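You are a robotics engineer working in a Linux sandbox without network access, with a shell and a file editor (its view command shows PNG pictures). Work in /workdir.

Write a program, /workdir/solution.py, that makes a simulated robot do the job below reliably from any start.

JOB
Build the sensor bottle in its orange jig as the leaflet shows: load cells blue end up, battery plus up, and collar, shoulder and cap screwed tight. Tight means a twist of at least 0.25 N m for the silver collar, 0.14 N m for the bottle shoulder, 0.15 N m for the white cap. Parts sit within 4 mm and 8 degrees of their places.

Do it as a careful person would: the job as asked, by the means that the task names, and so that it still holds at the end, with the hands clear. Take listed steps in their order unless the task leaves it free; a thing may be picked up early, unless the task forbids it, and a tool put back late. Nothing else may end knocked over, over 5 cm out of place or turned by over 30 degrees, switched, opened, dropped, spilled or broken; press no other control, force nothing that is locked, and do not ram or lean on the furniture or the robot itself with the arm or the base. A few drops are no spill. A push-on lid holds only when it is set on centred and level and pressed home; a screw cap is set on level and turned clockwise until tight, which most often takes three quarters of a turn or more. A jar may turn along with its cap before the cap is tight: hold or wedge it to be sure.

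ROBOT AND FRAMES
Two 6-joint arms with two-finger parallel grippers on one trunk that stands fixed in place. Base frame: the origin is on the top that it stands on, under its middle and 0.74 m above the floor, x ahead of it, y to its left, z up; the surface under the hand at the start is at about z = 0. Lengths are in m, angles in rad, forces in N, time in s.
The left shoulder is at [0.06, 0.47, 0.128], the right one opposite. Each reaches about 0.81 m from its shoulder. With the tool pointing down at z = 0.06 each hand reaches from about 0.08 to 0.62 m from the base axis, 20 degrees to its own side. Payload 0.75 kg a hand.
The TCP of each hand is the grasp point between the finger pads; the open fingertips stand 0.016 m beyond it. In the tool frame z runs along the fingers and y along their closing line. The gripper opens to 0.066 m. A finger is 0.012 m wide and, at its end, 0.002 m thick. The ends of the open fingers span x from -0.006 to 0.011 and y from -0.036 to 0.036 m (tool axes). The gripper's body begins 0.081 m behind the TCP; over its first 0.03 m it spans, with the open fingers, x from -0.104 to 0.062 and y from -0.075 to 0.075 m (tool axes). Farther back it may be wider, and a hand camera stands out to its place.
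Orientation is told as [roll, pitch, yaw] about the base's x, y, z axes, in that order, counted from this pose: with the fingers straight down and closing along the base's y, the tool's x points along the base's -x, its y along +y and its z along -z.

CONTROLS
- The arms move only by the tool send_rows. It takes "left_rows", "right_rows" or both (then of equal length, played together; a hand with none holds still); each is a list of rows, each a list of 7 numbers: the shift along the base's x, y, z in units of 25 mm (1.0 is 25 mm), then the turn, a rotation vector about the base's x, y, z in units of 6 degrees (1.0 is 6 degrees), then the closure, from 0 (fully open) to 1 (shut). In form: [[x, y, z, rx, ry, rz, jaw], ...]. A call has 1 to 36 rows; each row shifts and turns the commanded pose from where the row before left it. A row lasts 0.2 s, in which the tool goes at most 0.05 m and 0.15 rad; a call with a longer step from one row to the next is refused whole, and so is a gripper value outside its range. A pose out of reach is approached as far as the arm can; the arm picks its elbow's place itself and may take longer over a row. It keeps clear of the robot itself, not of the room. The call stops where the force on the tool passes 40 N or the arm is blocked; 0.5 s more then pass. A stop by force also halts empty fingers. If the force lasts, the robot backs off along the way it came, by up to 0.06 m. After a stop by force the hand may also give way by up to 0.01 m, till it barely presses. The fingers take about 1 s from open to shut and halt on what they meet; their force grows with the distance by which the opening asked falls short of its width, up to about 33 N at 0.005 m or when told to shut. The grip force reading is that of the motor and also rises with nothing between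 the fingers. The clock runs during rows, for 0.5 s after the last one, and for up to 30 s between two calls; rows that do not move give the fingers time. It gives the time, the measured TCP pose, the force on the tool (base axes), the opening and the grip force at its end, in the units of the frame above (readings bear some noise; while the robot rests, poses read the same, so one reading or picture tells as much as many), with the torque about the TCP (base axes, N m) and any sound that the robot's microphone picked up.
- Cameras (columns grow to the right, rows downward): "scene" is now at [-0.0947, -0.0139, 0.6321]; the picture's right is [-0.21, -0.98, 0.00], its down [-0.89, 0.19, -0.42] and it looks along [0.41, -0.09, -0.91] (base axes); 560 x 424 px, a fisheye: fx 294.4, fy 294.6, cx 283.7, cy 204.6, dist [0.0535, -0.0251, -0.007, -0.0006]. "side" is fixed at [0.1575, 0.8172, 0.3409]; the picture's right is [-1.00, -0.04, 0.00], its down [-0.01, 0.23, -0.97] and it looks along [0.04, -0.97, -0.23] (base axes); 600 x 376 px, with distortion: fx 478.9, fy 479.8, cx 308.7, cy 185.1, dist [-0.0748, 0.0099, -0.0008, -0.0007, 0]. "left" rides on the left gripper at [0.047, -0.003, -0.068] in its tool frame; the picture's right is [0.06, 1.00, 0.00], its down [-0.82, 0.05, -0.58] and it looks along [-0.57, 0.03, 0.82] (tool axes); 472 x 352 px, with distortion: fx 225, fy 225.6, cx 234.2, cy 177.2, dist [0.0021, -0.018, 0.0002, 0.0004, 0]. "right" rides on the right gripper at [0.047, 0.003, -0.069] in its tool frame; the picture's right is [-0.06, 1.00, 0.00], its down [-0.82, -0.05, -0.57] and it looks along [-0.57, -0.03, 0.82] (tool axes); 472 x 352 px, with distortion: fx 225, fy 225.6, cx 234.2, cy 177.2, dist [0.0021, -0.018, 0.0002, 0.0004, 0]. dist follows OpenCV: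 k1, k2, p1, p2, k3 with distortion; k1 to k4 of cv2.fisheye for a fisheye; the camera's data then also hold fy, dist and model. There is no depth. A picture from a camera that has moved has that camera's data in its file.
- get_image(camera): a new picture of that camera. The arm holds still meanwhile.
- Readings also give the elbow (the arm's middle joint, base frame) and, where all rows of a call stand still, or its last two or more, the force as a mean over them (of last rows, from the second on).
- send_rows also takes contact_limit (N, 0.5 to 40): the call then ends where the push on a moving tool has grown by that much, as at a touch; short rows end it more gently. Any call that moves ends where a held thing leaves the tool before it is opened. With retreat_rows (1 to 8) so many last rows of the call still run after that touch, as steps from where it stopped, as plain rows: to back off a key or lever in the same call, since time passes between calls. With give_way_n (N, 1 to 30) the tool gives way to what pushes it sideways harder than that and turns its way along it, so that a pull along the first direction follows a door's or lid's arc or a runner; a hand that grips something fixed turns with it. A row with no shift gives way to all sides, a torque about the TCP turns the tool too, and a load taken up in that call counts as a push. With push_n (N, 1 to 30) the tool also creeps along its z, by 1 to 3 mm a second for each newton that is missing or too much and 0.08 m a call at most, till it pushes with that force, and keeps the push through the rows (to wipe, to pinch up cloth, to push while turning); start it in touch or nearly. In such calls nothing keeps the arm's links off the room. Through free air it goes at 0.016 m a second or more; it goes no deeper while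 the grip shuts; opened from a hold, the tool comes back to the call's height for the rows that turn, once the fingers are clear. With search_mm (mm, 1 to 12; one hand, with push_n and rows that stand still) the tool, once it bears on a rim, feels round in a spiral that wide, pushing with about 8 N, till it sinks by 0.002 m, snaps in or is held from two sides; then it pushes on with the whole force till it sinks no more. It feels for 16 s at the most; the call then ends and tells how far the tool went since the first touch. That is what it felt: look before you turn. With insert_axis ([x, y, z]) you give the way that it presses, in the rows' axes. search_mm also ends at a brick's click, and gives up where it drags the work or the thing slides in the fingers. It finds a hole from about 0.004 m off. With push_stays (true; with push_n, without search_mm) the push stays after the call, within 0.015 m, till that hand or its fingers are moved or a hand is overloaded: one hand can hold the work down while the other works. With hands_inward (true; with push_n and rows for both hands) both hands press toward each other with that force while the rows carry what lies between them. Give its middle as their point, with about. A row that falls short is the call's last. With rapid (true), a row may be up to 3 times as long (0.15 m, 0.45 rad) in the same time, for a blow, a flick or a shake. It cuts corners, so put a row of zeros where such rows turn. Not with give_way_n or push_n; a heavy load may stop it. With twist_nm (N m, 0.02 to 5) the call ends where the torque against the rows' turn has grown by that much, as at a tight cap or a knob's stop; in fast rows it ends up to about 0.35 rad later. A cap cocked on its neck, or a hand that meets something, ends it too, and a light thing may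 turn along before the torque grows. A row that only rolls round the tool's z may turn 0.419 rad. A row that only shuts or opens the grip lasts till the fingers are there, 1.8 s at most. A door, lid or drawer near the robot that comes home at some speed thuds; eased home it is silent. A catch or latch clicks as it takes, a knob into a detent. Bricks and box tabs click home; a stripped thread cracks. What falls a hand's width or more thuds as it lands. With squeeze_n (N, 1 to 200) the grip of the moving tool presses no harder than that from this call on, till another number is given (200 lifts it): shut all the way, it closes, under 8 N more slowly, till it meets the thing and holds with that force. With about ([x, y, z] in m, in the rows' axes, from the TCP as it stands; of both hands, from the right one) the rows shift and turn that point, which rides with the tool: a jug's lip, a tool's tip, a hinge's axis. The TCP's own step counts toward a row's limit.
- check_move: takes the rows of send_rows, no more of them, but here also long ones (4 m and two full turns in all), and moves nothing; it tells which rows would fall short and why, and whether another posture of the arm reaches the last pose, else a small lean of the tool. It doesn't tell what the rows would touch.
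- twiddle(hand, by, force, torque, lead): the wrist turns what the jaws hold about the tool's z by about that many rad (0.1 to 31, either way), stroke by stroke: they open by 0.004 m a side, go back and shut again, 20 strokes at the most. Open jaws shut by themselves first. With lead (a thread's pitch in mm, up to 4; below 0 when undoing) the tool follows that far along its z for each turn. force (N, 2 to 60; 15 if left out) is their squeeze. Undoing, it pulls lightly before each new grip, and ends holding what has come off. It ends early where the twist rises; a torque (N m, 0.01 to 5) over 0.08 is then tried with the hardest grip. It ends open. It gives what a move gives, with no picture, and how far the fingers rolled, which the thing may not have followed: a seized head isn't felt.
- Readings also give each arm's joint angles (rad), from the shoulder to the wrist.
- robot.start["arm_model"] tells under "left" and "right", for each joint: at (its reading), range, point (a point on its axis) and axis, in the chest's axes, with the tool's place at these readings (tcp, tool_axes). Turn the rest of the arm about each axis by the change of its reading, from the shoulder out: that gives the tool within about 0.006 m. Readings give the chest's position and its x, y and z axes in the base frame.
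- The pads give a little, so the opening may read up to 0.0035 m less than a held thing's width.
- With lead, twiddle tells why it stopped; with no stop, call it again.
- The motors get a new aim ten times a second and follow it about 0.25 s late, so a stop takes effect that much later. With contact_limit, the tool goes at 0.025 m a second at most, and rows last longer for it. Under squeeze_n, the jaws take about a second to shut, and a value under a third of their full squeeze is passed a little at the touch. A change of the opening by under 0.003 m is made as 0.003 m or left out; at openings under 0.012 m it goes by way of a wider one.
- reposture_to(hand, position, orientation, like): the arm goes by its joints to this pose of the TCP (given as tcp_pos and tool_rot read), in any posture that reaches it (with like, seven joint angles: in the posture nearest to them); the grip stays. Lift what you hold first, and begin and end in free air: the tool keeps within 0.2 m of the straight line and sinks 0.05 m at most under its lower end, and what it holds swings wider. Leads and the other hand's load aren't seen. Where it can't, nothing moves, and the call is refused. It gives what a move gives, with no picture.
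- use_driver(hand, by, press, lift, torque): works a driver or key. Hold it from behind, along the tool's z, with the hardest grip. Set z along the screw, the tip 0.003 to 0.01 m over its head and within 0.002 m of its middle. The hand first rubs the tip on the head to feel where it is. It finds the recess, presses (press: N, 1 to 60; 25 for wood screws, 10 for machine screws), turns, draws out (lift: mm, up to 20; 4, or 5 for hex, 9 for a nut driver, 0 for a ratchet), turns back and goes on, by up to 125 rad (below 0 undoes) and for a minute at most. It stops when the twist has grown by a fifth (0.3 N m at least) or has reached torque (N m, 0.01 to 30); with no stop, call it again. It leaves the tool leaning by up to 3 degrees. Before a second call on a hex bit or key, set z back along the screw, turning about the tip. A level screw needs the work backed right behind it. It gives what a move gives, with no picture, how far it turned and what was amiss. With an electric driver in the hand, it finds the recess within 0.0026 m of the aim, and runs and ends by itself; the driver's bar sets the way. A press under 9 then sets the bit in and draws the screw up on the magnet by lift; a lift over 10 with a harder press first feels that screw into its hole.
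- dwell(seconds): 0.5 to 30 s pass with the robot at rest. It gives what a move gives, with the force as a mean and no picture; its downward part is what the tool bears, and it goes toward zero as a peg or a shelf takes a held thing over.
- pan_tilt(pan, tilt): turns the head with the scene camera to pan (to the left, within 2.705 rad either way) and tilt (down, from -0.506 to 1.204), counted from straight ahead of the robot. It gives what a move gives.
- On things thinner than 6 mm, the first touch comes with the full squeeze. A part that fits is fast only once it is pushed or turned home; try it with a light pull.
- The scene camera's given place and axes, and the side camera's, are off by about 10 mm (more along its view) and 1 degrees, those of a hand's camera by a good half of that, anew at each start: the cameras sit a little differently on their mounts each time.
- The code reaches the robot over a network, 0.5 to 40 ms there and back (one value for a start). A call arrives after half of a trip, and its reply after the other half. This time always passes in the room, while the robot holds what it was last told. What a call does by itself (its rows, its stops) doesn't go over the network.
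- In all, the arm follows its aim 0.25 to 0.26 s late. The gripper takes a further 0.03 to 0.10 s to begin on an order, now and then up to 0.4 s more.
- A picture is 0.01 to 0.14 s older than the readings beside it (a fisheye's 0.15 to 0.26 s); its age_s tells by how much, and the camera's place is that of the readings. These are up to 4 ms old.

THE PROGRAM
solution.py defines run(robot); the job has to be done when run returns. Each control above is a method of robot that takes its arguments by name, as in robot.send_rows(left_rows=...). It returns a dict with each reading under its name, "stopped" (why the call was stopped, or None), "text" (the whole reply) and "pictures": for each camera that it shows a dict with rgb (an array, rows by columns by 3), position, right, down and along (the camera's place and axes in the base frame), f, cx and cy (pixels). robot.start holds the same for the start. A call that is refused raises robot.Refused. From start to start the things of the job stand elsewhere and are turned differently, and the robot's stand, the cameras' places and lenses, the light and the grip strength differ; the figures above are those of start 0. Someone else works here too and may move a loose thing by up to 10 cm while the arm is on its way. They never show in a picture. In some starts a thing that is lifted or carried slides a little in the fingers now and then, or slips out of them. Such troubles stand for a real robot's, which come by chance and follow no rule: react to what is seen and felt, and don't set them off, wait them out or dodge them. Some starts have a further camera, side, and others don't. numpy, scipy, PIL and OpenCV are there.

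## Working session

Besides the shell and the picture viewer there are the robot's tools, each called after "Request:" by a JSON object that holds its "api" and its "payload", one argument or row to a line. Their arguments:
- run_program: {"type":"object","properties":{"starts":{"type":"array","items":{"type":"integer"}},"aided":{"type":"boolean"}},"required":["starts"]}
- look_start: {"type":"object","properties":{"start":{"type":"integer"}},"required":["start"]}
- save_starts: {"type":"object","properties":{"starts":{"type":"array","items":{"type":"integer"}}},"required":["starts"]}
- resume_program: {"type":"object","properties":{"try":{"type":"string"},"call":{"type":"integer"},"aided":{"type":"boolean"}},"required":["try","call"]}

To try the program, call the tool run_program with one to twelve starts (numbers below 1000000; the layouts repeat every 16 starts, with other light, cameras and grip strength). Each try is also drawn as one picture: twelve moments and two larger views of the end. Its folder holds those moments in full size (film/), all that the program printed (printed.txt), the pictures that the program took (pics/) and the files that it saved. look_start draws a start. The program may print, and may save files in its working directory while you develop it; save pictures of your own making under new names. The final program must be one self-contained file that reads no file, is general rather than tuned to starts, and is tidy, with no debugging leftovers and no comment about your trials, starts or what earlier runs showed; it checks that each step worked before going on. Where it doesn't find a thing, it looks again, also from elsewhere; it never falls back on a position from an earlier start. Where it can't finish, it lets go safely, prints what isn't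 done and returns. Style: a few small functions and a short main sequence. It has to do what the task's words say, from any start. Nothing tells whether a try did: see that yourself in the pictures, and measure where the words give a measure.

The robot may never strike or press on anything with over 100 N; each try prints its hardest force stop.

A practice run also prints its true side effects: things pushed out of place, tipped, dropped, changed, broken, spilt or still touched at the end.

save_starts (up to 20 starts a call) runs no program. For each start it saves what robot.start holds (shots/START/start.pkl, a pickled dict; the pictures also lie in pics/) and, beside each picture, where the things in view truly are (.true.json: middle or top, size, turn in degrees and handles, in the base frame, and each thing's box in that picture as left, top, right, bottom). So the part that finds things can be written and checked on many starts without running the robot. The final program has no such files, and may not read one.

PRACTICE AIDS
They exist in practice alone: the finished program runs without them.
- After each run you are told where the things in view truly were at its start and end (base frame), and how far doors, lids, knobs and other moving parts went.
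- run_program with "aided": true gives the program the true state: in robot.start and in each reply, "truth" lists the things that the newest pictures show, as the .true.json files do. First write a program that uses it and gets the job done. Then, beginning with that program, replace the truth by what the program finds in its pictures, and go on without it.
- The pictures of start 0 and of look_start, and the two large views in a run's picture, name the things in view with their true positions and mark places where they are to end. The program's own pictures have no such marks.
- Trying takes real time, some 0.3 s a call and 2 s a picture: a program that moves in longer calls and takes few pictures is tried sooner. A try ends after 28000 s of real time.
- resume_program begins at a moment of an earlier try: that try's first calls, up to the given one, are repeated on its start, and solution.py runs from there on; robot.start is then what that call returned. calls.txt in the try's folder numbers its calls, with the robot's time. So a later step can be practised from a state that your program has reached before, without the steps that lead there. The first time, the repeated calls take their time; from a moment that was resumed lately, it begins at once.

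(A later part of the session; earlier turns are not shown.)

View /tmp/m.png

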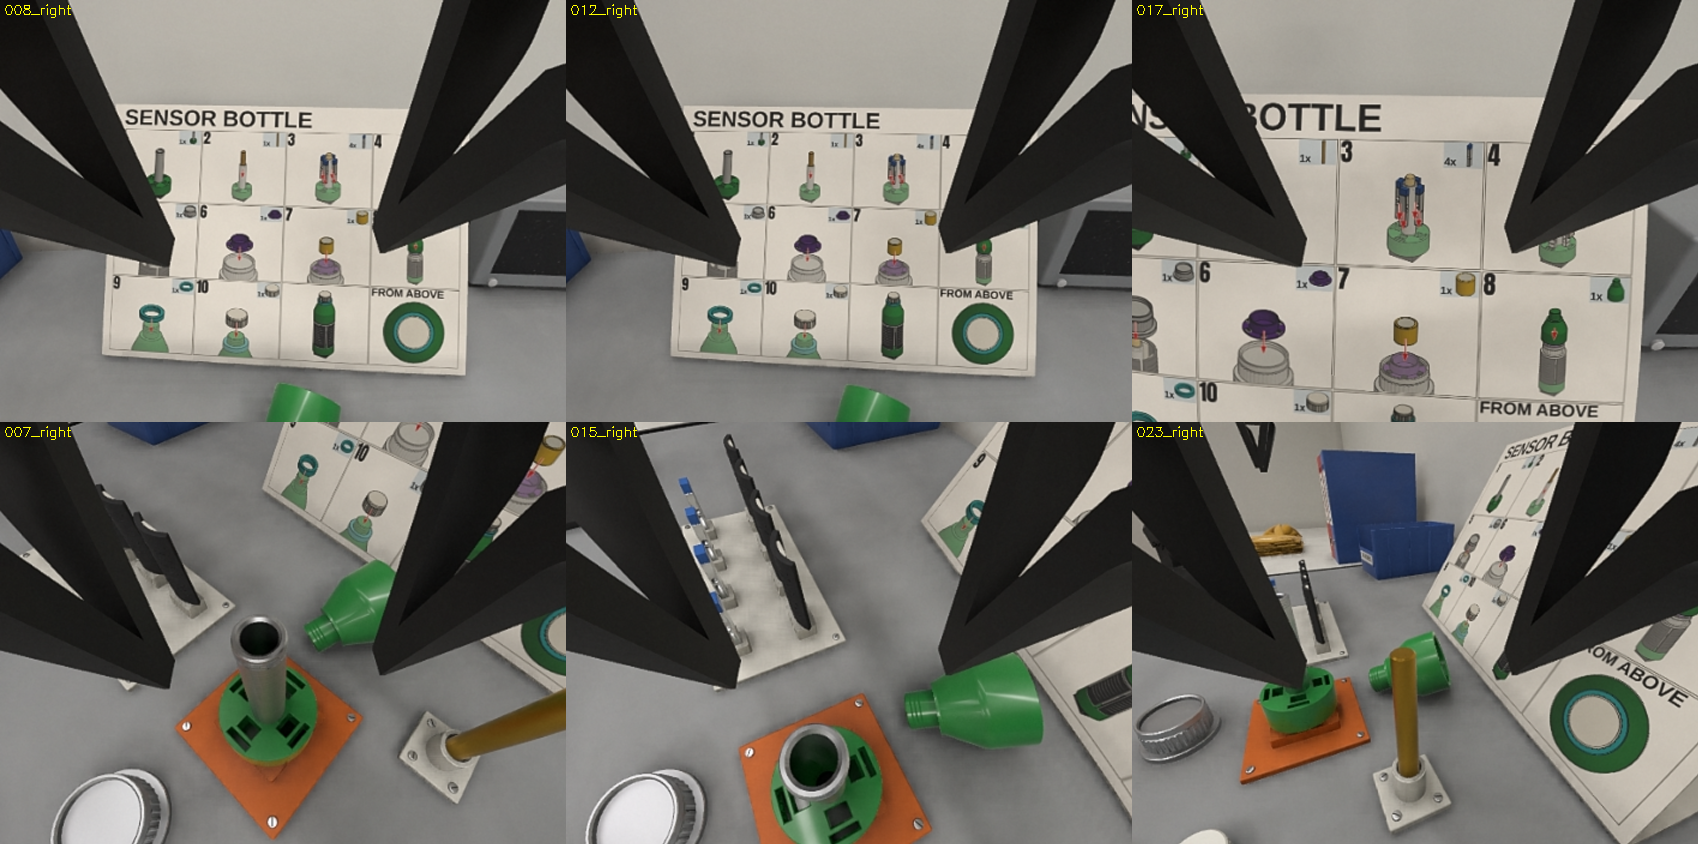

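```bash
cd /workdir; python - <<'E'
import json,glob,collections
for s in range(16):
    names={}
    for f in glob.glob(f'shots/{s}/pics/*.true.json'):
        for t in json.load(open(f))['things']: names[t['name']]=t
    if s==0: print(list(names))
    j=names['bottle frame']['centre']
    print(s,j[:2],{n.split()[-1]:(t['centre'][0],t['centre'][1]) for n,t in names.items() if n.split()[-1] in('board','battery','ring','collar','shoulder','cap')}, names['bottle shoulder']['yaw'], [(n,t['centre'],t['size'],t['yaw'],t['tilt']) for n,t in names.items() if 'leaf' in n], names['yellow battery']['tilt'])
E
cat dev/kin_an.py; cat dev/fit_finger2.py
```

```text
['load cell', 'black grip pad', 'brass weight', 'purple sensor board', 'yellow battery', 'teal light ring', 'silver collar', 'bottle shoulder', 'white cap', 'bottle frame']
0 [0.255, -0.02] {'board': (0.304, -0.31), 'battery': (0.205, -0.256), 'ring': (0.118, -0.112), 'collar': (0.147, 0.007), 'shoulder': (0.362, -0.014), 'cap': (0.192, -0.125)} 66.0 [] 0
1 [0.255, -0.02] {'board': (0.381, 0.012), 'battery': (0.397, -0.059), 'ring': (0.106, -0.047), 'collar': (0.023, -0.248), 'shoulder': (0.269, -0.312), 'cap': (0.185, -0.118)} -138.0 [] 0
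exec(open('/workdir/dev/tools.py').read())
from scipy.optimize import least_squares
start,D=pickle.load(open('runs/006_start0/data.pkl','rb'))
L=pickle.load(open('/tmp/poses.pkl','rb'))
S=pose([0.255,-0.02,0])
for h in ('right','left'):
    ch=Chain(start,h); data=[]
    for hh,r,Tc,Tb,info,m in L:
        if hh!=h: continue
        Tt=tool_pose(r,h); q0=np.array(r[h+'_joint angles'])[ch.used]; q=ch.inverse(Tt,q0)
        data.append((q,inv(Tt)@Tc,S@inv(Tb),Tt,q0,r))
    print(h,'ik-read',np.mean([d[0]-d[4] for d in data],0)*1000,np.std([d[0]-d[4] for d in data],0)*1000)
    mount=data[0][1]
    def feats(q):
        T,J=ch.forward(q)
        J2=ch.forward(q)[1]
        c=apply(T,[0,0,-0.1]); Jc=J[:3]+np.cross(J[3:].T,c-T[:3,3]).T
        return Jc[2]
    def model(x,q,mode):
        g=feats(q)
        dq=x[:6].copy()
        if mode>=1: dq[1:5]+=x[12:16]*g[1:5]
        if mode>=2: dq+=x[22:28]*(q-qm)
        T=ch.forward(q+dq)[0]
        if mode>=3: T=moved(T,np.r_[x[16:19],0,0,0]); T=pose(ch.shoulder,x[19:22])@pose(-ch.shoulder)@T
        return T@moved(mount,x[6:12])
    qm=np.mean([d[0] for d in data],0)
    for mode in range(4):
        def res(x,raw=False):
            E=[]
            for q,_,Tc,_,_,_ in data:
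                A=model(x,q,mode); p=pose([0,0,0.15]); E.append(gap(A@p,Tc@p))
            E=np.array(E)*np.r_[[1000]*3,[1/DEG]*3]
            if raw: return E
            return np.r_[(E*[1,1,1,3,3,3]).ravel(),x[:6]/0.05,x[6:9]/0.005,x[9:12]/0.01,x[12:16]/0.3,x[16:19]/0.005,x[19:22]/0.01,x[22:28]/0.03]
        x=least_squares(res,np.zeros(28)).x
        print(mode,'rms',res(x,1).std(0),'off',x[:6]/DEG,'mount',x[6:9]*1000,x[9:12]/DEG,'\n    sag',x[12:16],'base',x[16:19]*1000,x[19:22]/DEG,'gain',x[22:]*100)
    E=res(x,1)
    for i,d in enumerate(data):
        e=gap(d[3],d[2]@inv(moved(mount,x[6:12])))
        print(d[0],'raw',e[:3]*1000,e[3:]/DEG,'res',E[i], np.sign(d[0]-data[i-1][0]).astype(int))
__name__='x'
exec(open('/workdir/dev/fit_rest.py').read())
from scipy.optimize import least_squares
def build(P,w):
    def sec(z,xa,xb,yi,yo): return [(xa,w/2+yi,z),(xb,w/2+yi,z),(xb,w/2+yo,z),(xa,w/2+yo,z)]
    f=loft(sec(-26,P['xa1'],P['xb1'],P['yi1'],P['yo1']),sec(P['zt'],P['xa0'],P['xb0'],P['yi0'],P['yo0']),'finger')
    return f+[([(x,-y,z) for x,y,z in face[::-1]],m) for face,m in f]
P=dict(xa0=-2,xb0=8.5,yi0=0,yo0=1.5,xa1=-14.5,xb1=19,yi1=2.3,yo1=15,zt=16)
def occ(w):
    f=block(0,w/2+20,66,34,-55,-24,'finger')
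    return Mesh(f+[([(x,-y,z) for x,y,z in face[::-1]],m) for face,m in f])
def Q(h,r):
    ch=CAL[h].chain; return ch.inverse(tool_pose(r,h),np.array(r[h+'_joint angles'])[ch.used])
G={'right':[],'left':[],'side':[]}
for tag,h,r,p in D[:15]:
    v=View(p)
    if tag=='jaw': G[h].append((v,inv(CAL[h].mount),round(r[h+'_gripper_width']*1000,1)))
    else: G['side'].append((v,inv(CAL['right'].doubt(Q('right',r))[0])@CAL['left'].tool(Q('left',r)),round(r['left_gripper_width']*1000,1)))
names=list(P); dl={g:np.zeros(6) for g in G}
for it,reach in enumerate((6,5,4,3,3,2,2,1.5,1.5)):
    n=len(names); H=np.zeros((n+18,n+18)); g=np.zeros(n+18); H[:n,:n]=np.eye(n)/4; H[n-1,n-1]=1e4; ims=[]
    for k,(gn,L) in enumerate(G.items()):
        sl=slice(n+6*k,n+6*k+6); W=np.linalg.inv(spread(1.0 if gn=='side' else [0.7,0.7,2.5],0.3)); H[sl,sl]+=W; g[sl]-=W@dl[gn]
        for v,T,w in L:
            T=T@pose(dl[gn][:3],dl[gn][3:]); b=Body(Mesh(build(P,w)),T,spread(1,1)); B=[b,Body(occ(w),T)]
            e=outline(v,B)[0]; keep=e[2][:,0]!=e[2][:,1]; e=[a[keep] for a in e]
            seen,px,nn=edge_normals(v,T,e[0],e[1]); f,wt=nearest_edges(v,px,nn,e[2],reach); wt=wt*np.clip(1-(f/reach)**2,0,1)**2
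            J=np.zeros((len(f),n+18)); J[:,:n]=shape_slopes(v,b,e,[Mesh(build({**P,a:P[a]+.05},w)) for a in names],.05)
            J[:,sl]=pose_slopes(v,T,seen,px,nn)@both(T[:3,:3])
            H+=J.T*wt@J; g+=J.T@(wt*f)
            if it==8: print(gn,w,np.sqrt(np.sum(wt*f*f)/wt.sum()).round(2),wt.mean().round(2)); ims.append(draw(v,B,3,(130,60,380,240)))
    d=np.linalg.solve(H,g)
    for a,x in zip(names,d): P[a]+=x
    for k,gn in enumerate(G): dl[gn]+=d[n+6*k:n+6*k+6]
print({k:round(x,2) for k,x in P.items()},np.sqrt(np.diag(np.linalg.inv(H)))[:n]); print({k:x*1000 for k,x in dl.items()})
sheet([ims[3],ims[12],ims[13],ims[14]],2)Traceback (most recent call last):
  File "<stdin>", line 7, in <module>
KeyError: 'bottle frame'
```

```bash
cd /workdir; python - <<'E'
import json,glob,collections
L={}
for s in range(16):
    names={}; cells=[]
    for f in glob.glob(f'shots/{s}/pics/*.true.json'):
        for t in json.load(open(f))['things']: names[t['name']]=t
    print(s,{n.split()[-1]:(t['centre'][0],t['centre'][1]) for n,t in names.items() if n.split()[-1] in('frame','weight','board','battery','ring','collar','shoulder','cap')}, names['bottle shoulder']['yaw'], [(n,t['centre'],t['size'],t['yaw'],t['tilt']) for n,t in names.items() if n.split()[-1] not in('frame','weight','board','battery','ring','collar','shoulder','cap','cell','pad')], [t['tilt'] for t in names.values()])
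E
```

```text
0 {'weight': (0.32, -0.125), 'board': (0.304, -0.31), 'battery': (0.205, -0.256), 'ring': (0.118, -0.112), 'collar': (0.147, 0.007), 'shoulder': (0.362, -0.014), 'cap': (0.192, -0.125), 'frame': (0.255, -0.02)} 66.0 [] [0, 3, 0, 0, 0, 0, 0, 109, 0, 0]
1 {'weight': (0.32, -0.125), 'board': (0.381, 0.012), 'battery': (0.397, -0.059), 'ring': (0.106, -0.047), 'collar': (0.023, -0.248), 'shoulder': (0.269, -0.312), 'cap': (0.185, -0.118), 'frame': (0.255, -0.02)} -138.0 [] [0, 3, 0, 0, 0, 0, 0, 109, 0, 0]Traceback (most recent call last):
  File "<stdin>", line 7, in <module>
KeyError: 'size'
```

```bash
cd /workdir; python - <<'E'
import json,glob,collections
L={}
for s in range(16):
    names={}; cells=[]
    for f in glob.glob(f'shots/{s}/pics/*.true.json'):
        for t in json.load(open(f))['things']: names[t['name']]=t
    print(s,{n.split()[-1]:(t['centre'][0],t['centre'][1]) for n,t in names.items() if n.split()[-1] in('frame','weight','board','battery','ring','collar','shoulder','cap')}, names['bottle shoulder']['yaw'], [t for n,t in names.items() if n.split()[-1] not in('frame','weight','board','battery','ring','collar','shoulder','cap','cell','pad')], [t.get('tilt') for t in names.values()])
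E
```

```text
0 {'weight': (0.32, -0.125), 'board': (0.304, -0.31), 'battery': (0.205, -0.256), 'ring': (0.118, -0.112), 'collar': (0.147, 0.007), 'shoulder': (0.362, -0.014), 'cap': (0.192, -0.125), 'frame': (0.255, -0.02)} 66.0 [] [0, 3, 0, 0, 0, 0, 0, 109, 0, 0]
1 {'weight': (0.32, -0.125), 'board': (0.381, 0.012), 'battery': (0.397, -0.059), 'ring': (0.106, -0.047), 'collar': (0.023, -0.248), 'shoulder': (0.269, -0.312), 'cap': (0.185, -0.118), 'frame': (0.255, -0.02)} -138.0 [] [0, 3, 0, 0, 0, 0, 0, 109, 0, 0]
2 {'weight': (0.32, -0.025), 'board': (0.089, -0.09), 'battery': (0.294, -0.14), 'ring': (0.237, -0.089), 'collar': (0.129, 0.051), 'shoulder': (0.159, -0.324), 'cap': (0.452, -0.103)} -63.0 [{'name': 'oscilloscope time knob', 'centre': [0.504, -0.486, 0.115], 'handles': [[0.502, -0.486, 0.115]], 'moves': 'turns', 'axis': [0.99, -0.14, 0.0], 'pivot': [0.512, -0.487, 0.115], 'now': 0.0, 'shut_open': [0.0, 270.0]}] [0, 3, 0, 0, 0, 0, 0, 109, 0, None]
3 {'weight': (0.37, -0.225), 'board': (0.154, -0.132), 'battery': (0.431, -0.204), 'ring': (0.254, -0.551), 'collar': (0.425, -0.053), 'shoulder': (0.263, -0.436), 'cap': (0.272, -0.231), 'frame': (0.305, -0.12)} -138.0 [] [0, 3, 0, 0, 0, 0, 0, 109, 0, 0]
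4 {'weight': (0.37, -0.175), 'board': (0.109, -0.338), 'battery': (0.117, -0.083), 'ring': (0.426, -0.006), 'collar': (0.191, -0.06), 'shoulder': (0.255, -0.333), 'cap': (0.162, -0.141), 'frame': (0.305, -0.07)} -92.0 [] [0, 3, 0, 0, 0, 0, 0, 109, 0, 0]
5 {'weight': (0.32, -0.175), 'board': (0.137, -0.079), 'battery': (0.273, -0.333), 'ring': (0.181, -0.358), 'collar': (0.381, 0.089), 'shoulder': (0.233, -0.234), 'cap': (0.148, -0.213), 'frame': (0.255, -0.07)} -112.0 [] [0, 3, 0, 0, 0, 0, 0, 109, 0, 0]
6 {'weight': (0.32, -0.175), 'board': (0.345, -0.49), 'battery': (0.296, -0.358), 'ring': (0.455, -0.25), 'collar': (0.18, -0.173), 'shoulder': (0.332, 0.025), 'cap': (0.154, -0.094), 'frame': (0.255, -0.07)} 109.0 [] [0, 3, 0, 0, 0, 0, 0, 109, 0, 0]
7 {'weight': (0.32, -0.125), 'board': (0.219, -0.235), 'battery': (0.422, -0.138), 'ring': (0.144, -0.025), 'collar': (0.136, -0.19), 'shoulder': (0.418, 0.066), 'cap': (0.431, -0.277), 'frame': (0.255, -0.02)} 44.0 [] [0, 3, 0, 0, 0, 0, 0, 109, 0, 0]
8 {'weight': (0.37, -0.175), 'board': (0.459, -0.254), 'battery': (0.153, -0.043), 'ring': (0.458, -0.331), 'collar': (0.175, 0.032), 'shoulder': (0.406, -0.055), 'cap': (0.258, -0.284), 'frame': (0.305, -0.07)} -163.0 [] [0, 3, 0, 0, 0, 0, 0, 109, 0, 0]
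9 {'weight': (0.27, -0.125), 'board': (0.195, -0.3), 'battery': (0.319, -0.228), 'ring': (0.397, -0.22), 'collar': (0.101, -0.257), 'shoulder': (0.082, -0.089), 'cap': (0.332, -0.064)} 86.0 [{'name': 'bottle leaflet', 'centre': [0.5, 0.059, 0.133], 'size': [0.42, 0.193, 0.265], 'yaw': -93.0, 'tilt': 0, 'foot_top_z': [0.0, 0.265], 'box': [-11, 101, 369, 364]}] [0, 3, 0, 0, 0, 0, 0, 109, 0, 0]
10 {'weight': (0.37, -0.075), 'board': (0.336, -0.184), 'battery': (0.463, -0.046), 'ring': (0.179, -0.153), 'collar': (0.148, -0.011), 'shoulder': (0.457, 0.066), 'cap': (0.427, -0.128)} 10.0 [{'name': 'oscilloscope scale knob', 'centre': [0.559, -0.495, 0.115], 'handles': [[0.558, -0.495, 0.115]], 'moves': 'turns', 'axis': [0.99, -0.14, 0.0], 'pivot': [0.568, -0.496, 0.115], 'now': 0.0, 'shut_open': [0.0, 270.0]}] [0, 3, 0, 0, 0, 0, 0, 109, 0, None]
11 {'weight': (0.32, -0.125), 'board': (0.329, -0.352), 'battery': (0.419, -0.192), 'ring': (0.308, -0.27), 'collar': (0.389, -0.056), 'shoulder': (0.154, -0.055), 'cap': (0.233, -0.416), 'frame': (0.255, -0.02)} 12.0 [] [0, 3, 0, 0, 0, 0, 0, 109, 0, 0]
12 {'weight': (0.32, -0.075), 'board': (0.291, -0.162), 'battery': (0.202, -0.102), 'ring': (0.24, -0.33), 'collar': (0.113, 0.148), 'shoulder': (0.097, -0.017), 'cap': (0.15, -0.156)} 130.0 [{'name': 'oscilloscope scale knob', 'centre': [0.509, -0.495, 0.115], 'handles': [[0.508, -0.495, 0.115]], 'moves': 'turns', 'axis': [0.99, -0.14, 0.0], 'pivot': [0.518, -0.496, 0.115], 'now': 0.0, 'shut_open': [0.0, 270.0]}] [0, 3, 0, 0, 0, 0, 0, 109, 0, None]
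13 {'weight': (0.32, -0.125), 'board': (0.438, -0.371), 'battery': (0.16, 0.022), 'ring': (0.37, -0.064), 'collar': (0.377, 0.038), 'shoulder': (0.17, -0.107), 'cap': (0.257, -0.143), 'frame': (0.255, -0.02)} 25.0 [] [0, 3, 0, 0, 0, 0, 0, 109, 0, 0]
14 {'weight': (0.22, -0.125), 'board': (0.124, -0.317), 'battery': (-0.003, -0.129), 'ring': (0.284, -0.254), 'collar': (0.313, 0.062), 'shoulder': (-0.073, -0.176), 'cap': (-0.064, -0.322), 'frame': (0.155, -0.02)} -41.0 [] [0, 3, 0, 0, 0, 0, 0, 109, 0, 0]
15 {'weight': (0.27, -0.075), 'board': (0.056, -0.319), 'battery': (0.363, -0.153), 'ring': (0.253, -0.319), 'collar': (0.122, -0.106), 'shoulder': (-0.057, -0.153), 'cap': (0.108, 0.038), 'frame': (0.205, 0.03)} 113.0 [] [0, 3, 0, 0, 0, 0, 0, 109, 0, 0]
```

```bash
cd /workdir; ls runs/005_start0; head -c 7000 runs/005_start0/printed.txt; python - <<'E'
import pickle
start,D=pickle.load(open('/workdir/runs/006_start0/data.pkl','rb'))
for tag,h,r,p in D[:12]: print(tag,h,r[h+'_gripper_width'],r[h+'_finger_force'])
print(D[3][2]['text'])
E
cat solution.py | tail -40
```

```text
calls.txt
film
film.png
pics
printed.txt
solution.py
arr 4.7 [ 2.1 -0.7 -2.2] [ 18.  14. -11.] [4.8, 9.0, 1.5] [1.134, 0.372, 0.0, 1.258, 0.017, 1.525, -0.056]
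zero 5.5 [ 2.1 -0.6 -2.4] [18. 12. -8.] [4.7, 9.8, 2.5] [1.134, 0.372, 0.0, 1.26, 0.017, 1.524, -0.059]
zero 6.2 [ 2.1 -0.7 -2.4] [18. 12. -8.] [4.6, 9.0, 2.7] [1.134, 0.372, 0.0, 1.26, 0.017, 1.524, -0.059]
zero 7.0 [ 2.  -0.7 -2.3] [18. 12. -8.] [5.1, 8.2, 1.8] [1.134, 0.372, 0.0, 1.262, 0.017, 1.524, -0.059]
x1 7.7 [ 2.  -0.8 -2.3] [18. 12. -8.] [3.6, 8.7, 1.0] [1.134, 0.37, 0.0, 1.262, 0.017, 1.524, -0.059]
x1 8.4 [ 2.  -0.7 -2.3] [17. 11. -4.] [3.7, 9.6, 3.0] [1.134, 0.37, 0.0, 1.262, 0.017, 1.522, -0.063]
x1 9.2 [ 1.1 -1.3 -2. ] [19. 14. -3.] [-0.8, 1.9, -1.3] [1.134, 0.37, 0.0, 1.262, 0.019, 1.525, -0.065]
x1 9.9 [ 1.6 -2.8 -1.8] [21. 19. -3.] [-2.7, -3.4, -3.3] [1.131, 0.37, 0.0, 1.262, 0.021, 1.532, -0.068]
x1 10.7 [ 2.5 -2.9 -1. ] [21. 19. -3.] [-3.3, -5.2, -3.5] [1.129, 0.37, 0.0, 1.258, 0.021, 1.534, -0.068]
x1 11.4 [ 3.4 -3.  -0.1] [21. 18. -3.] [-2.9, -6.1, -3.6] [1.127, 0.37, 0.0, 1.257, 0.021, 1.534, -0.07]
x1 12.2 [ 4.2 -2.9  0.5] [21. 16. -3.] [-3.1, -6.5, -3.4] [1.126, 0.37, 0.0, 1.255, 0.021, 1.534, -0.073]
x1 12.9 [ 5.2 -3.2  0.6] [21. 14. -3.] [-4.5, -6.6, -3.1] [1.124, 0.37, 0.0, 1.255, 0.021, 1.534, -0.075]
x-1 13.6 [ 5.3 -3.1  0.7] [21. 14. -3.] [-2.8, -5.5, -2.2] [1.124, 0.37, 0.0, 1.253, 0.021, 1.534, -0.075]
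x-1 14.4 [ 5.3 -3.   0.8] [21. 14. -3.] [-1.6, -4.7, -2.5] [1.124, 0.37, 0.0, 1.253, 0.021, 1.534, -0.075]
x-1 15.2 [ 5.3 -2.9  0.9] [21. 14. -3.] [-0.3, -1.2, -0.7] [1.124, 0.37, 0.0, 1.253, 0.021, 1.536, -0.075]
x-1 16.0 [ 5.3 -2.9  0.9] [21. 14. -3.] [0.9, 0.3, 1.2] [1.124, 0.37, 0.0, 1.253, 0.021, 1.536, -0.075]
x-1 16.7 [ 5.  -2.7  0.9] [21. 14. -5.] [1.6, 2.4, 0.2] [1.124, 0.37, 0.0, 1.253, 0.021, 1.536, -0.073]
x-1 17.5 [ 4.3 -2.2  0.9] [21. 12. -3.] [4.8, 6.9, 3.7] [1.126, 0.37, 0.0, 1.253, 0.021, 1.532, -0.072]
x-1 18.2 [ 3.8 -2.   0.8] [21. 12. -3.] [2.3, 5.7, 2.0] [1.127, 0.37, 0.0, 1.253, 0.021, 1.532, -0.07]
x-1 18.9 [ 1.9 -1.   0.8] [21. 12. -3.] [4.4, 7.1, 2.4] [1.133, 0.37, 0.0, 1.253, 0.021, 1.532, -0.066]
x-1 19.7 [ 1.7 -1.7 -0.7] [21. 14. -3.] [3.3, 7.9, 2.0] [1.133, 0.37, 0.0, 1.258, 0.021, 1.531, -0.066]
x-1 20.4 [ 1.2 -1.7 -1. ] [22. 16. -2.] [5.4, 8.3, 2.7] [1.134, 0.37, 0.0, 1.258, 0.021, 1.531, -0.065]
x-1 21.2 [-1.1 -1.  -1.3] [22. 17. -2.] [4.6, 7.9, 1.9] [1.138, 0.37, 0.0, 1.262, 0.021, 1.529, -0.061]
x-1 21.9 [-1.8 -1.  -2.6] [23. 19. -3.] [5.5, 9.3, 0.7] [1.14, 0.37, 0.0, 1.265, 0.021, 1.527, -0.059]
x-1 22.7 [-2.5 -1.  -2.5] [23. 19. -3.] [4.2, 10.2, 1.7] [1.141, 0.368, 0.0, 1.265, 0.021, 1.527, -0.058]
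x-1 23.4 [-3.3 -1.1 -3.3] [23. 21. -3.] [5.2, 10.4, 1.9] [1.141, 0.368, 0.0, 1.271, 0.021, 1.525, -0.058]
x-1 24.2 [-4.2 -1.4 -3.4] [23. 21. -3.] [4.9, 8.8, 2.8] [1.143, 0.367, 0.0, 1.272, 0.021, 1.525, -0.056]
x-1 24.9 [-5.5 -1.3 -3.2] [23. 21. -3.] [3.9, 7.5, 0.7] [1.147, 0.365, 0.0, 1.274, 0.021, 1.524, -0.052]
x1 25.6 [-5.5 -1.3 -3.1] [23. 21. -3.] [2.1, 5.5, 0.1] [1.147, 0.365, 0.0, 1.274, 0.021, 1.524, -0.052]
x1 26.4 [-5.6 -1.4 -3. ] [23. 19. -3.] [3.3, 5.7, -1.0] [1.147, 0.365, 0.0, 1.274, 0.021, 1.524, -0.052]
x1 27.1 [-5.6 -1.4 -2.9] [23. 19. -3.] [2.3, 3.8, -0.1] [1.147, 0.365, 0.0, 1.276, 0.021, 1.524, -0.052]
x1 27.9 [-5.6 -1.4 -2.8] [23. 19. -3.] [0.8, 2.3, -1.3] [1.147, 0.363, 0.0, 1.276, 0.021, 1.524, -0.052]
x1 28.6 [-5.6 -1.5 -2.7] [23. 19. -3.] [-0.2, 1.5, -1.8] [1.147, 0.363, 0.0, 1.276, 0.021, 1.525, -0.052]
x1 29.4 [-5.2 -2.3 -2.2] [23. 23. -3.] [-1.4, -2.3, -3.5] [1.145, 0.363, 0.0, 1.274, 0.021, 1.527, -0.054]
x1 30.1 [-4.4 -2.4 -2.4] [23. 21. -3.] [-0.8, -1.5, -2.5] [1.143, 0.363, 0.0, 1.274, 0.021, 1.527, -0.056]
x1 30.9 [-2.8 -2.7 -0.8] [23. 19. -3.] [-3.0, -4.4, -4.0] [1.14, 0.363, 0.0, 1.271, 0.021, 1.531, -0.059]
y1 31.6 [-2.7 -2.6 -0.7] [23. 19. -3.] [-2.4, -3.3, -2.3] [1.14, 0.363, 0.0, 1.269, 0.021, 1.531, -0.059]
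y1 32.3 [-2.1 -1.3  1.3] [23. 14. -3.] [-3.7, -6.1, -3.5] [1.14, 0.363, 0.0, 1.262, 0.021, 1.532, -0.059]
y1 33.1 [-1.7 -0.9  3.2] [22. 10. -3.] [-4.6, -8.5, -4.0] [1.14, 0.363, 0.0, 1.257, 0.021, 1.534, -0.059]
y1 33.8 [-1.6  0.2  3.5] [22.  9. -3.] [-3.1, -8.9, -3.0] [1.14, 0.367, 0.0, 1.251, 0.021, 1.536, -0.059]
y1 34.6 [-1.4  0.8  3.7] [22.  9. -3.] [-4.2, -8.6, -3.3] [1.14, 0.368, 0.0, 1.246, 0.021, 1.538, -0.059]
y1 35.3 [-0.5  2.1  3.6] [22.  9. -3.] [-3.5, -9.2, -3.0] [1.14, 0.374, 0.0, 1.237, 0.021, 1.541, -0.059]
y1 36.1 [-0.4  2.2  3.7] [22.  9. -3.] [-4.4, -9.4, -3.1] [1.14, 0.374, 0.0, 1.237, 0.021, 1.541, -0.059]
y1 36.8 [0.  3.5 2.8] [22.  9. -3.] [-3.2, -10.2, -2.7] [1.14, 0.379, 0.0, 1.232, 0.021, 1.541, -0.059]
y-1 37.5 [-0.1  3.5  3. ] [22.  9. -3.] [-2.1, -6.9, -0.7] [1.14, 0.379, 0.0, 1.23, 0.021, 1.543, -0.059]
y-1 38.3 [-0.1  3.6  3. ] [22.  9. -3.] [-0.6, -1.4, -0.1] [1.14, 0.379, 0.0, 1.23, 0.021, 1.543, -0.059]
y-1 39.0 [0.  3.7 3. ] [22.  9. -3.] [1.4, 3.7, 2.2] [1.14, 0.379, 0.0, 1.23, 0.021, 1.541, -0.059]
y-1 39.8 [-0.1  3.6  2.4] [22.  9. -3.] [2.9, 6.7, 2.8] [1.14, 0.379, 0.0, 1.232, 0.021, 1.539, -0.059]
y-1 40.5 [-0.7  2.6  0. ] [23. 14. -3.] [2.6, 7.9, 2.0] [1.14, 0.379, 0.0, 1.241, 0.021, 1.536, -0.059]
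y-1 41.3 [-0.7  1.8 -1.2] [23. 16. -3.] [2.3, 9.5, 2.6] [1.14, 0.379, 0.0, 1.246, 0.021, 1.536, -0.059]
y-1 42.0 [-1.   1.4 -2.4] [23. 20. -3.] [3.7, 10.4, 1.8] [1.14, 0.379, 0.0, 1.25, 0.021, 1.534, -0.059]
y-1 42.8 [-1.2  0.8 -3.2] [23. 21. -3.] [4.3, 10.4, 1.9] [1.14, 0.377, 0.0, 1.255, 0.021, 1.532, -0.059]
y-1 43.5 [-1.3 -0.2 -2.7] [23. 21. -3.] [4.9, 9.7, 2.0] [1.14, 0.375, 0.0, 1.257, 0.021, 1.532, -0.061]
y-1 44.3 [-1.2 -1.5 -2.4] [23. 21. -3.] [4.8, 10.3, 1.4] [1.138, 0.37, 0.0, 1.264, 0.021, 1.531, -0.061]
y-1 45.0 [-1.2 -2.  -2.3] [23. 21. -3.] [4.3, 10.9, 2.0] [1.138, 0.368, 0.0, 1.267, 0.021, 1.529, -0.063]
y-1 45.8 [-1.4 -3.  -2.1] [23. 21. -3.] [3.9, 10.6, 1.3] [1.136, 0.367, 0.0, 1.269, 0.021, 1.529, -0.063]
y-1 46.5 [-1.3 -4.2 -2.2] [23. 20. -3.] [4.6, 10.1, 1.7] [1.136, 0.36, 0.0, 1.279, 0.021, 1.525, -0.065]
y-1 47.2 [-1.3 -4.4 -2.2] [23. 20. -3.] [4.4, 11.0, 2.8] [1.134, 0.36, 0.0, 1.279, 0.021, 1.525, -0.065]
y-1 48.0 [-1.6 -6.4 -2.3] [23. 20. -3.] [4.2, 10.0, 1.5] [1.134, 0.353, 0.0, 1.29, 0.021, 1.52, -0.066]
y-1 48.7 [-1.6 -6.7 -2.6] [23. 20. -3.] [3.5, 10.6, 1.9] [1.133, 0.353, 0.0, 1.293, 0.021, 1.518, -0.066]
y1 49.5 [-1.6 -6.8 -2.6] [23. 20. -3.] [4.4, 9.8, 1.8] [1.133, 0.351, 0.0, 1.293, 0.021, 1.518, -0.066]
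y1 50.2 [-1.6 -6.9 -2.5] [23. 20. -3.] [0.9, 2.5, -1.1] [1.133, 0.351, 0.0, 1.293, 0.021, 1.518, -0.066]
y1 51.0 [-1.7 -7.2 -2.4] [23. 21. -3.] [-1.1, -2.4, -3.1] [1.133, 0.351, 0.0, 1.293, 0.021, 1.52, -0.066]
y1 51.7 [-1.6 -7.1 -2.2] [23. 21. -3.] [-2.4, -3.3, -3.2] [1.133, 0.351, 0.0, 1.293, 0.021, 1.52, -0.066]
y1 52.5 [-1.2 -6.4 -0.8] [23. 17. -3.] [-2.4, -5.2, -2.5] [1.133, 0.351, 0.0, 1.288, 0.021, 1.522, -0.066]
y1 53.2 [-1.1 -5.9  0.9] [23. 14. -3.] [-4.1, -6.1, -3.4] [1.133, 0.351, 0.0, 1.283, 0.021, 1.525, -0.066]
y1 54.0 [-0.8 -5.3  1.8] [23. 12. -3.] [-2.9, -8.7, -2.3] [1.133, 0jaw right 0.066 0.1
jaw right 0.0461 0.0
jaw right 0.026 0.2
jaw right 0.01 0.0
jaw right 0.0 25.7
jaw right 0.066 0.1
jaw left 0.066 0.0
jaw left 0.0461 0.2
jaw left 0.026 0.0
jaw left 0.01 0.0
jaw left 0.0 25.9
jaw left 0.066 0.1
clock: 12.0
left_tcp_pos: [0.2997, 0.3801, 0.2227]
left_tool_rot: [-0.007, 0.005, 0.002]
left_force: [2.7, -1.6, 2.3]
left_mean force: [3.3, -1.92, 1.39]
left_wrist_torque: [0.04, -0.02, 0.07]
left_gripper_width: 0.066
left_finger_force: 0.1
left_joint angles: [0.353, -0.339, 0.0, 1.937, 0.009, 1.546, 0.354]
left_elbow: [0.019, 0.485, 0.4311]
right_tcp_pos: [0.2487, -0.4019, 0.1486]
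right_tool_rot: [0.016, -0.004, 0.002]
right_force: [2.8, 2.5, 0.4]
right_mean force: [2.42, 1.98, 0.74]
right_wrist_torque: [-0.01, -0.11, -0.04]
right_gripper_width: 0.01
right_finger_force: 0.0
right_joint angles: [0.333, -0.503, 0.0, 2.313, 0.014, 1.323, 0.326]
right_elbow: [-0.0268, -0.5002, 0.4201]
right joints allow a turn about the tool's z of: [2.618, -3.316]
chest position: [-0.0, -0.0001, 0.1279]
chest axes: [[1.0, 0.0, 0.0], [0.0, 1.0, 0.0], [0.0, 0.0, 1.0]]
head pan, tilt: [-0.211, 1.138]
    """put target at distance dist along a ray 'up' rad above the image centre"""
    R=rpy2R(rpy); c,a=CAM[h]
    ang=np.arctan2(-a[0],a[2])-up
    d=np.array([-np.sin(ang),0,np.cos(ang)])
    p=np.array(target)-R@(c+d*dist)
    r=b.go(h,p,rpy,**kw)
    print('look',h,np.round(p,3),r[h+'_tcp_pos'],r[h+'_tool_rot'])
    if pic: return b.pic(h)
import pickle
def run(robot):
    b=Bot(robot); D=[]
    def snap(h,tag):
        p=b.pic(h)['pictures'][h]; D.append((tag,h,{k:v for k,v in b.last.items() if k!='pictures'},p))
    b.go('left',[0.30,0.38,0.22],[0,0,0])
    b.go('right',[0.25,-0.40,0.14],[0,0,0])
    for h in ('right','left'):
        for j in (0,0.3,0.6,0.85,1,0):
            b.rows(h,[0,0,0],[0,0,0],jaw=j,still=4); snap(h,'jaw')
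    # one hand looks at the other's fingers
    b.go('left',[0.25,0.05,0.19],[0,0,-1.57])
    b.go('right',[0.25,-0.2,0.25],[0,0,1.57])
    for yaw in (-1.57,-0.8,0):
        b.go('left',[0.25,0.05,0.19],[0,0,yaw],jaw=0.5)
        look(b,'right',[0.25,0.05,0.21],0.2,[0,-1.1,1.57],up=0.2,pic=False); snap('right','fing')
    b.go('right',[0.25,-0.2,0.25],[0,0,1.57])
    b.go('left',[0.25,0.3,0.25],[0,0,0],jaw=0)
    rng=np.random.default_rng(0)
    for h,sg in (('right',1),('left',-1)):
        for i in range(22):
            yaw=sg*(1.15+rng.uniform(-1.7,1.7)); tilt=rng.uniform(0,0.5)
            if abs(yaw-sg*1.15)>0.9: tilt*=0.3
            d=rng.uniform(0.2,0.24)
            if tilt>0.2: d=rng.uniform(0.22,0.28)
            look(b,h,[0.255+rng.uniform(-.03,.03),-0.02+rng.uniform(-.03,.03),0.04],d,[rng.uniform(-.12,.12),-tilt,yaw],up=0.3,pic=False); snap(h,'jig')
        b.go(h,[0.25,-0.3*sg,0.25],[0,0,0])
    h='left'
    for i in range(12):
        yaw=-0.9+rng.uniform(-1.5,1.5); tilt=rng.uniform(0,0.5)
        look(b,h,[0.255,0.2+rng.uniform(-.08,.08),0.03],0.2+0.1*tilt,[rng.uniform(-.12,.12),-tilt,yaw],up=0.3,pic=False); snap(h,'rack')
    pickle.dump((robot.start,D),open('data.pkl','wb'))
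```

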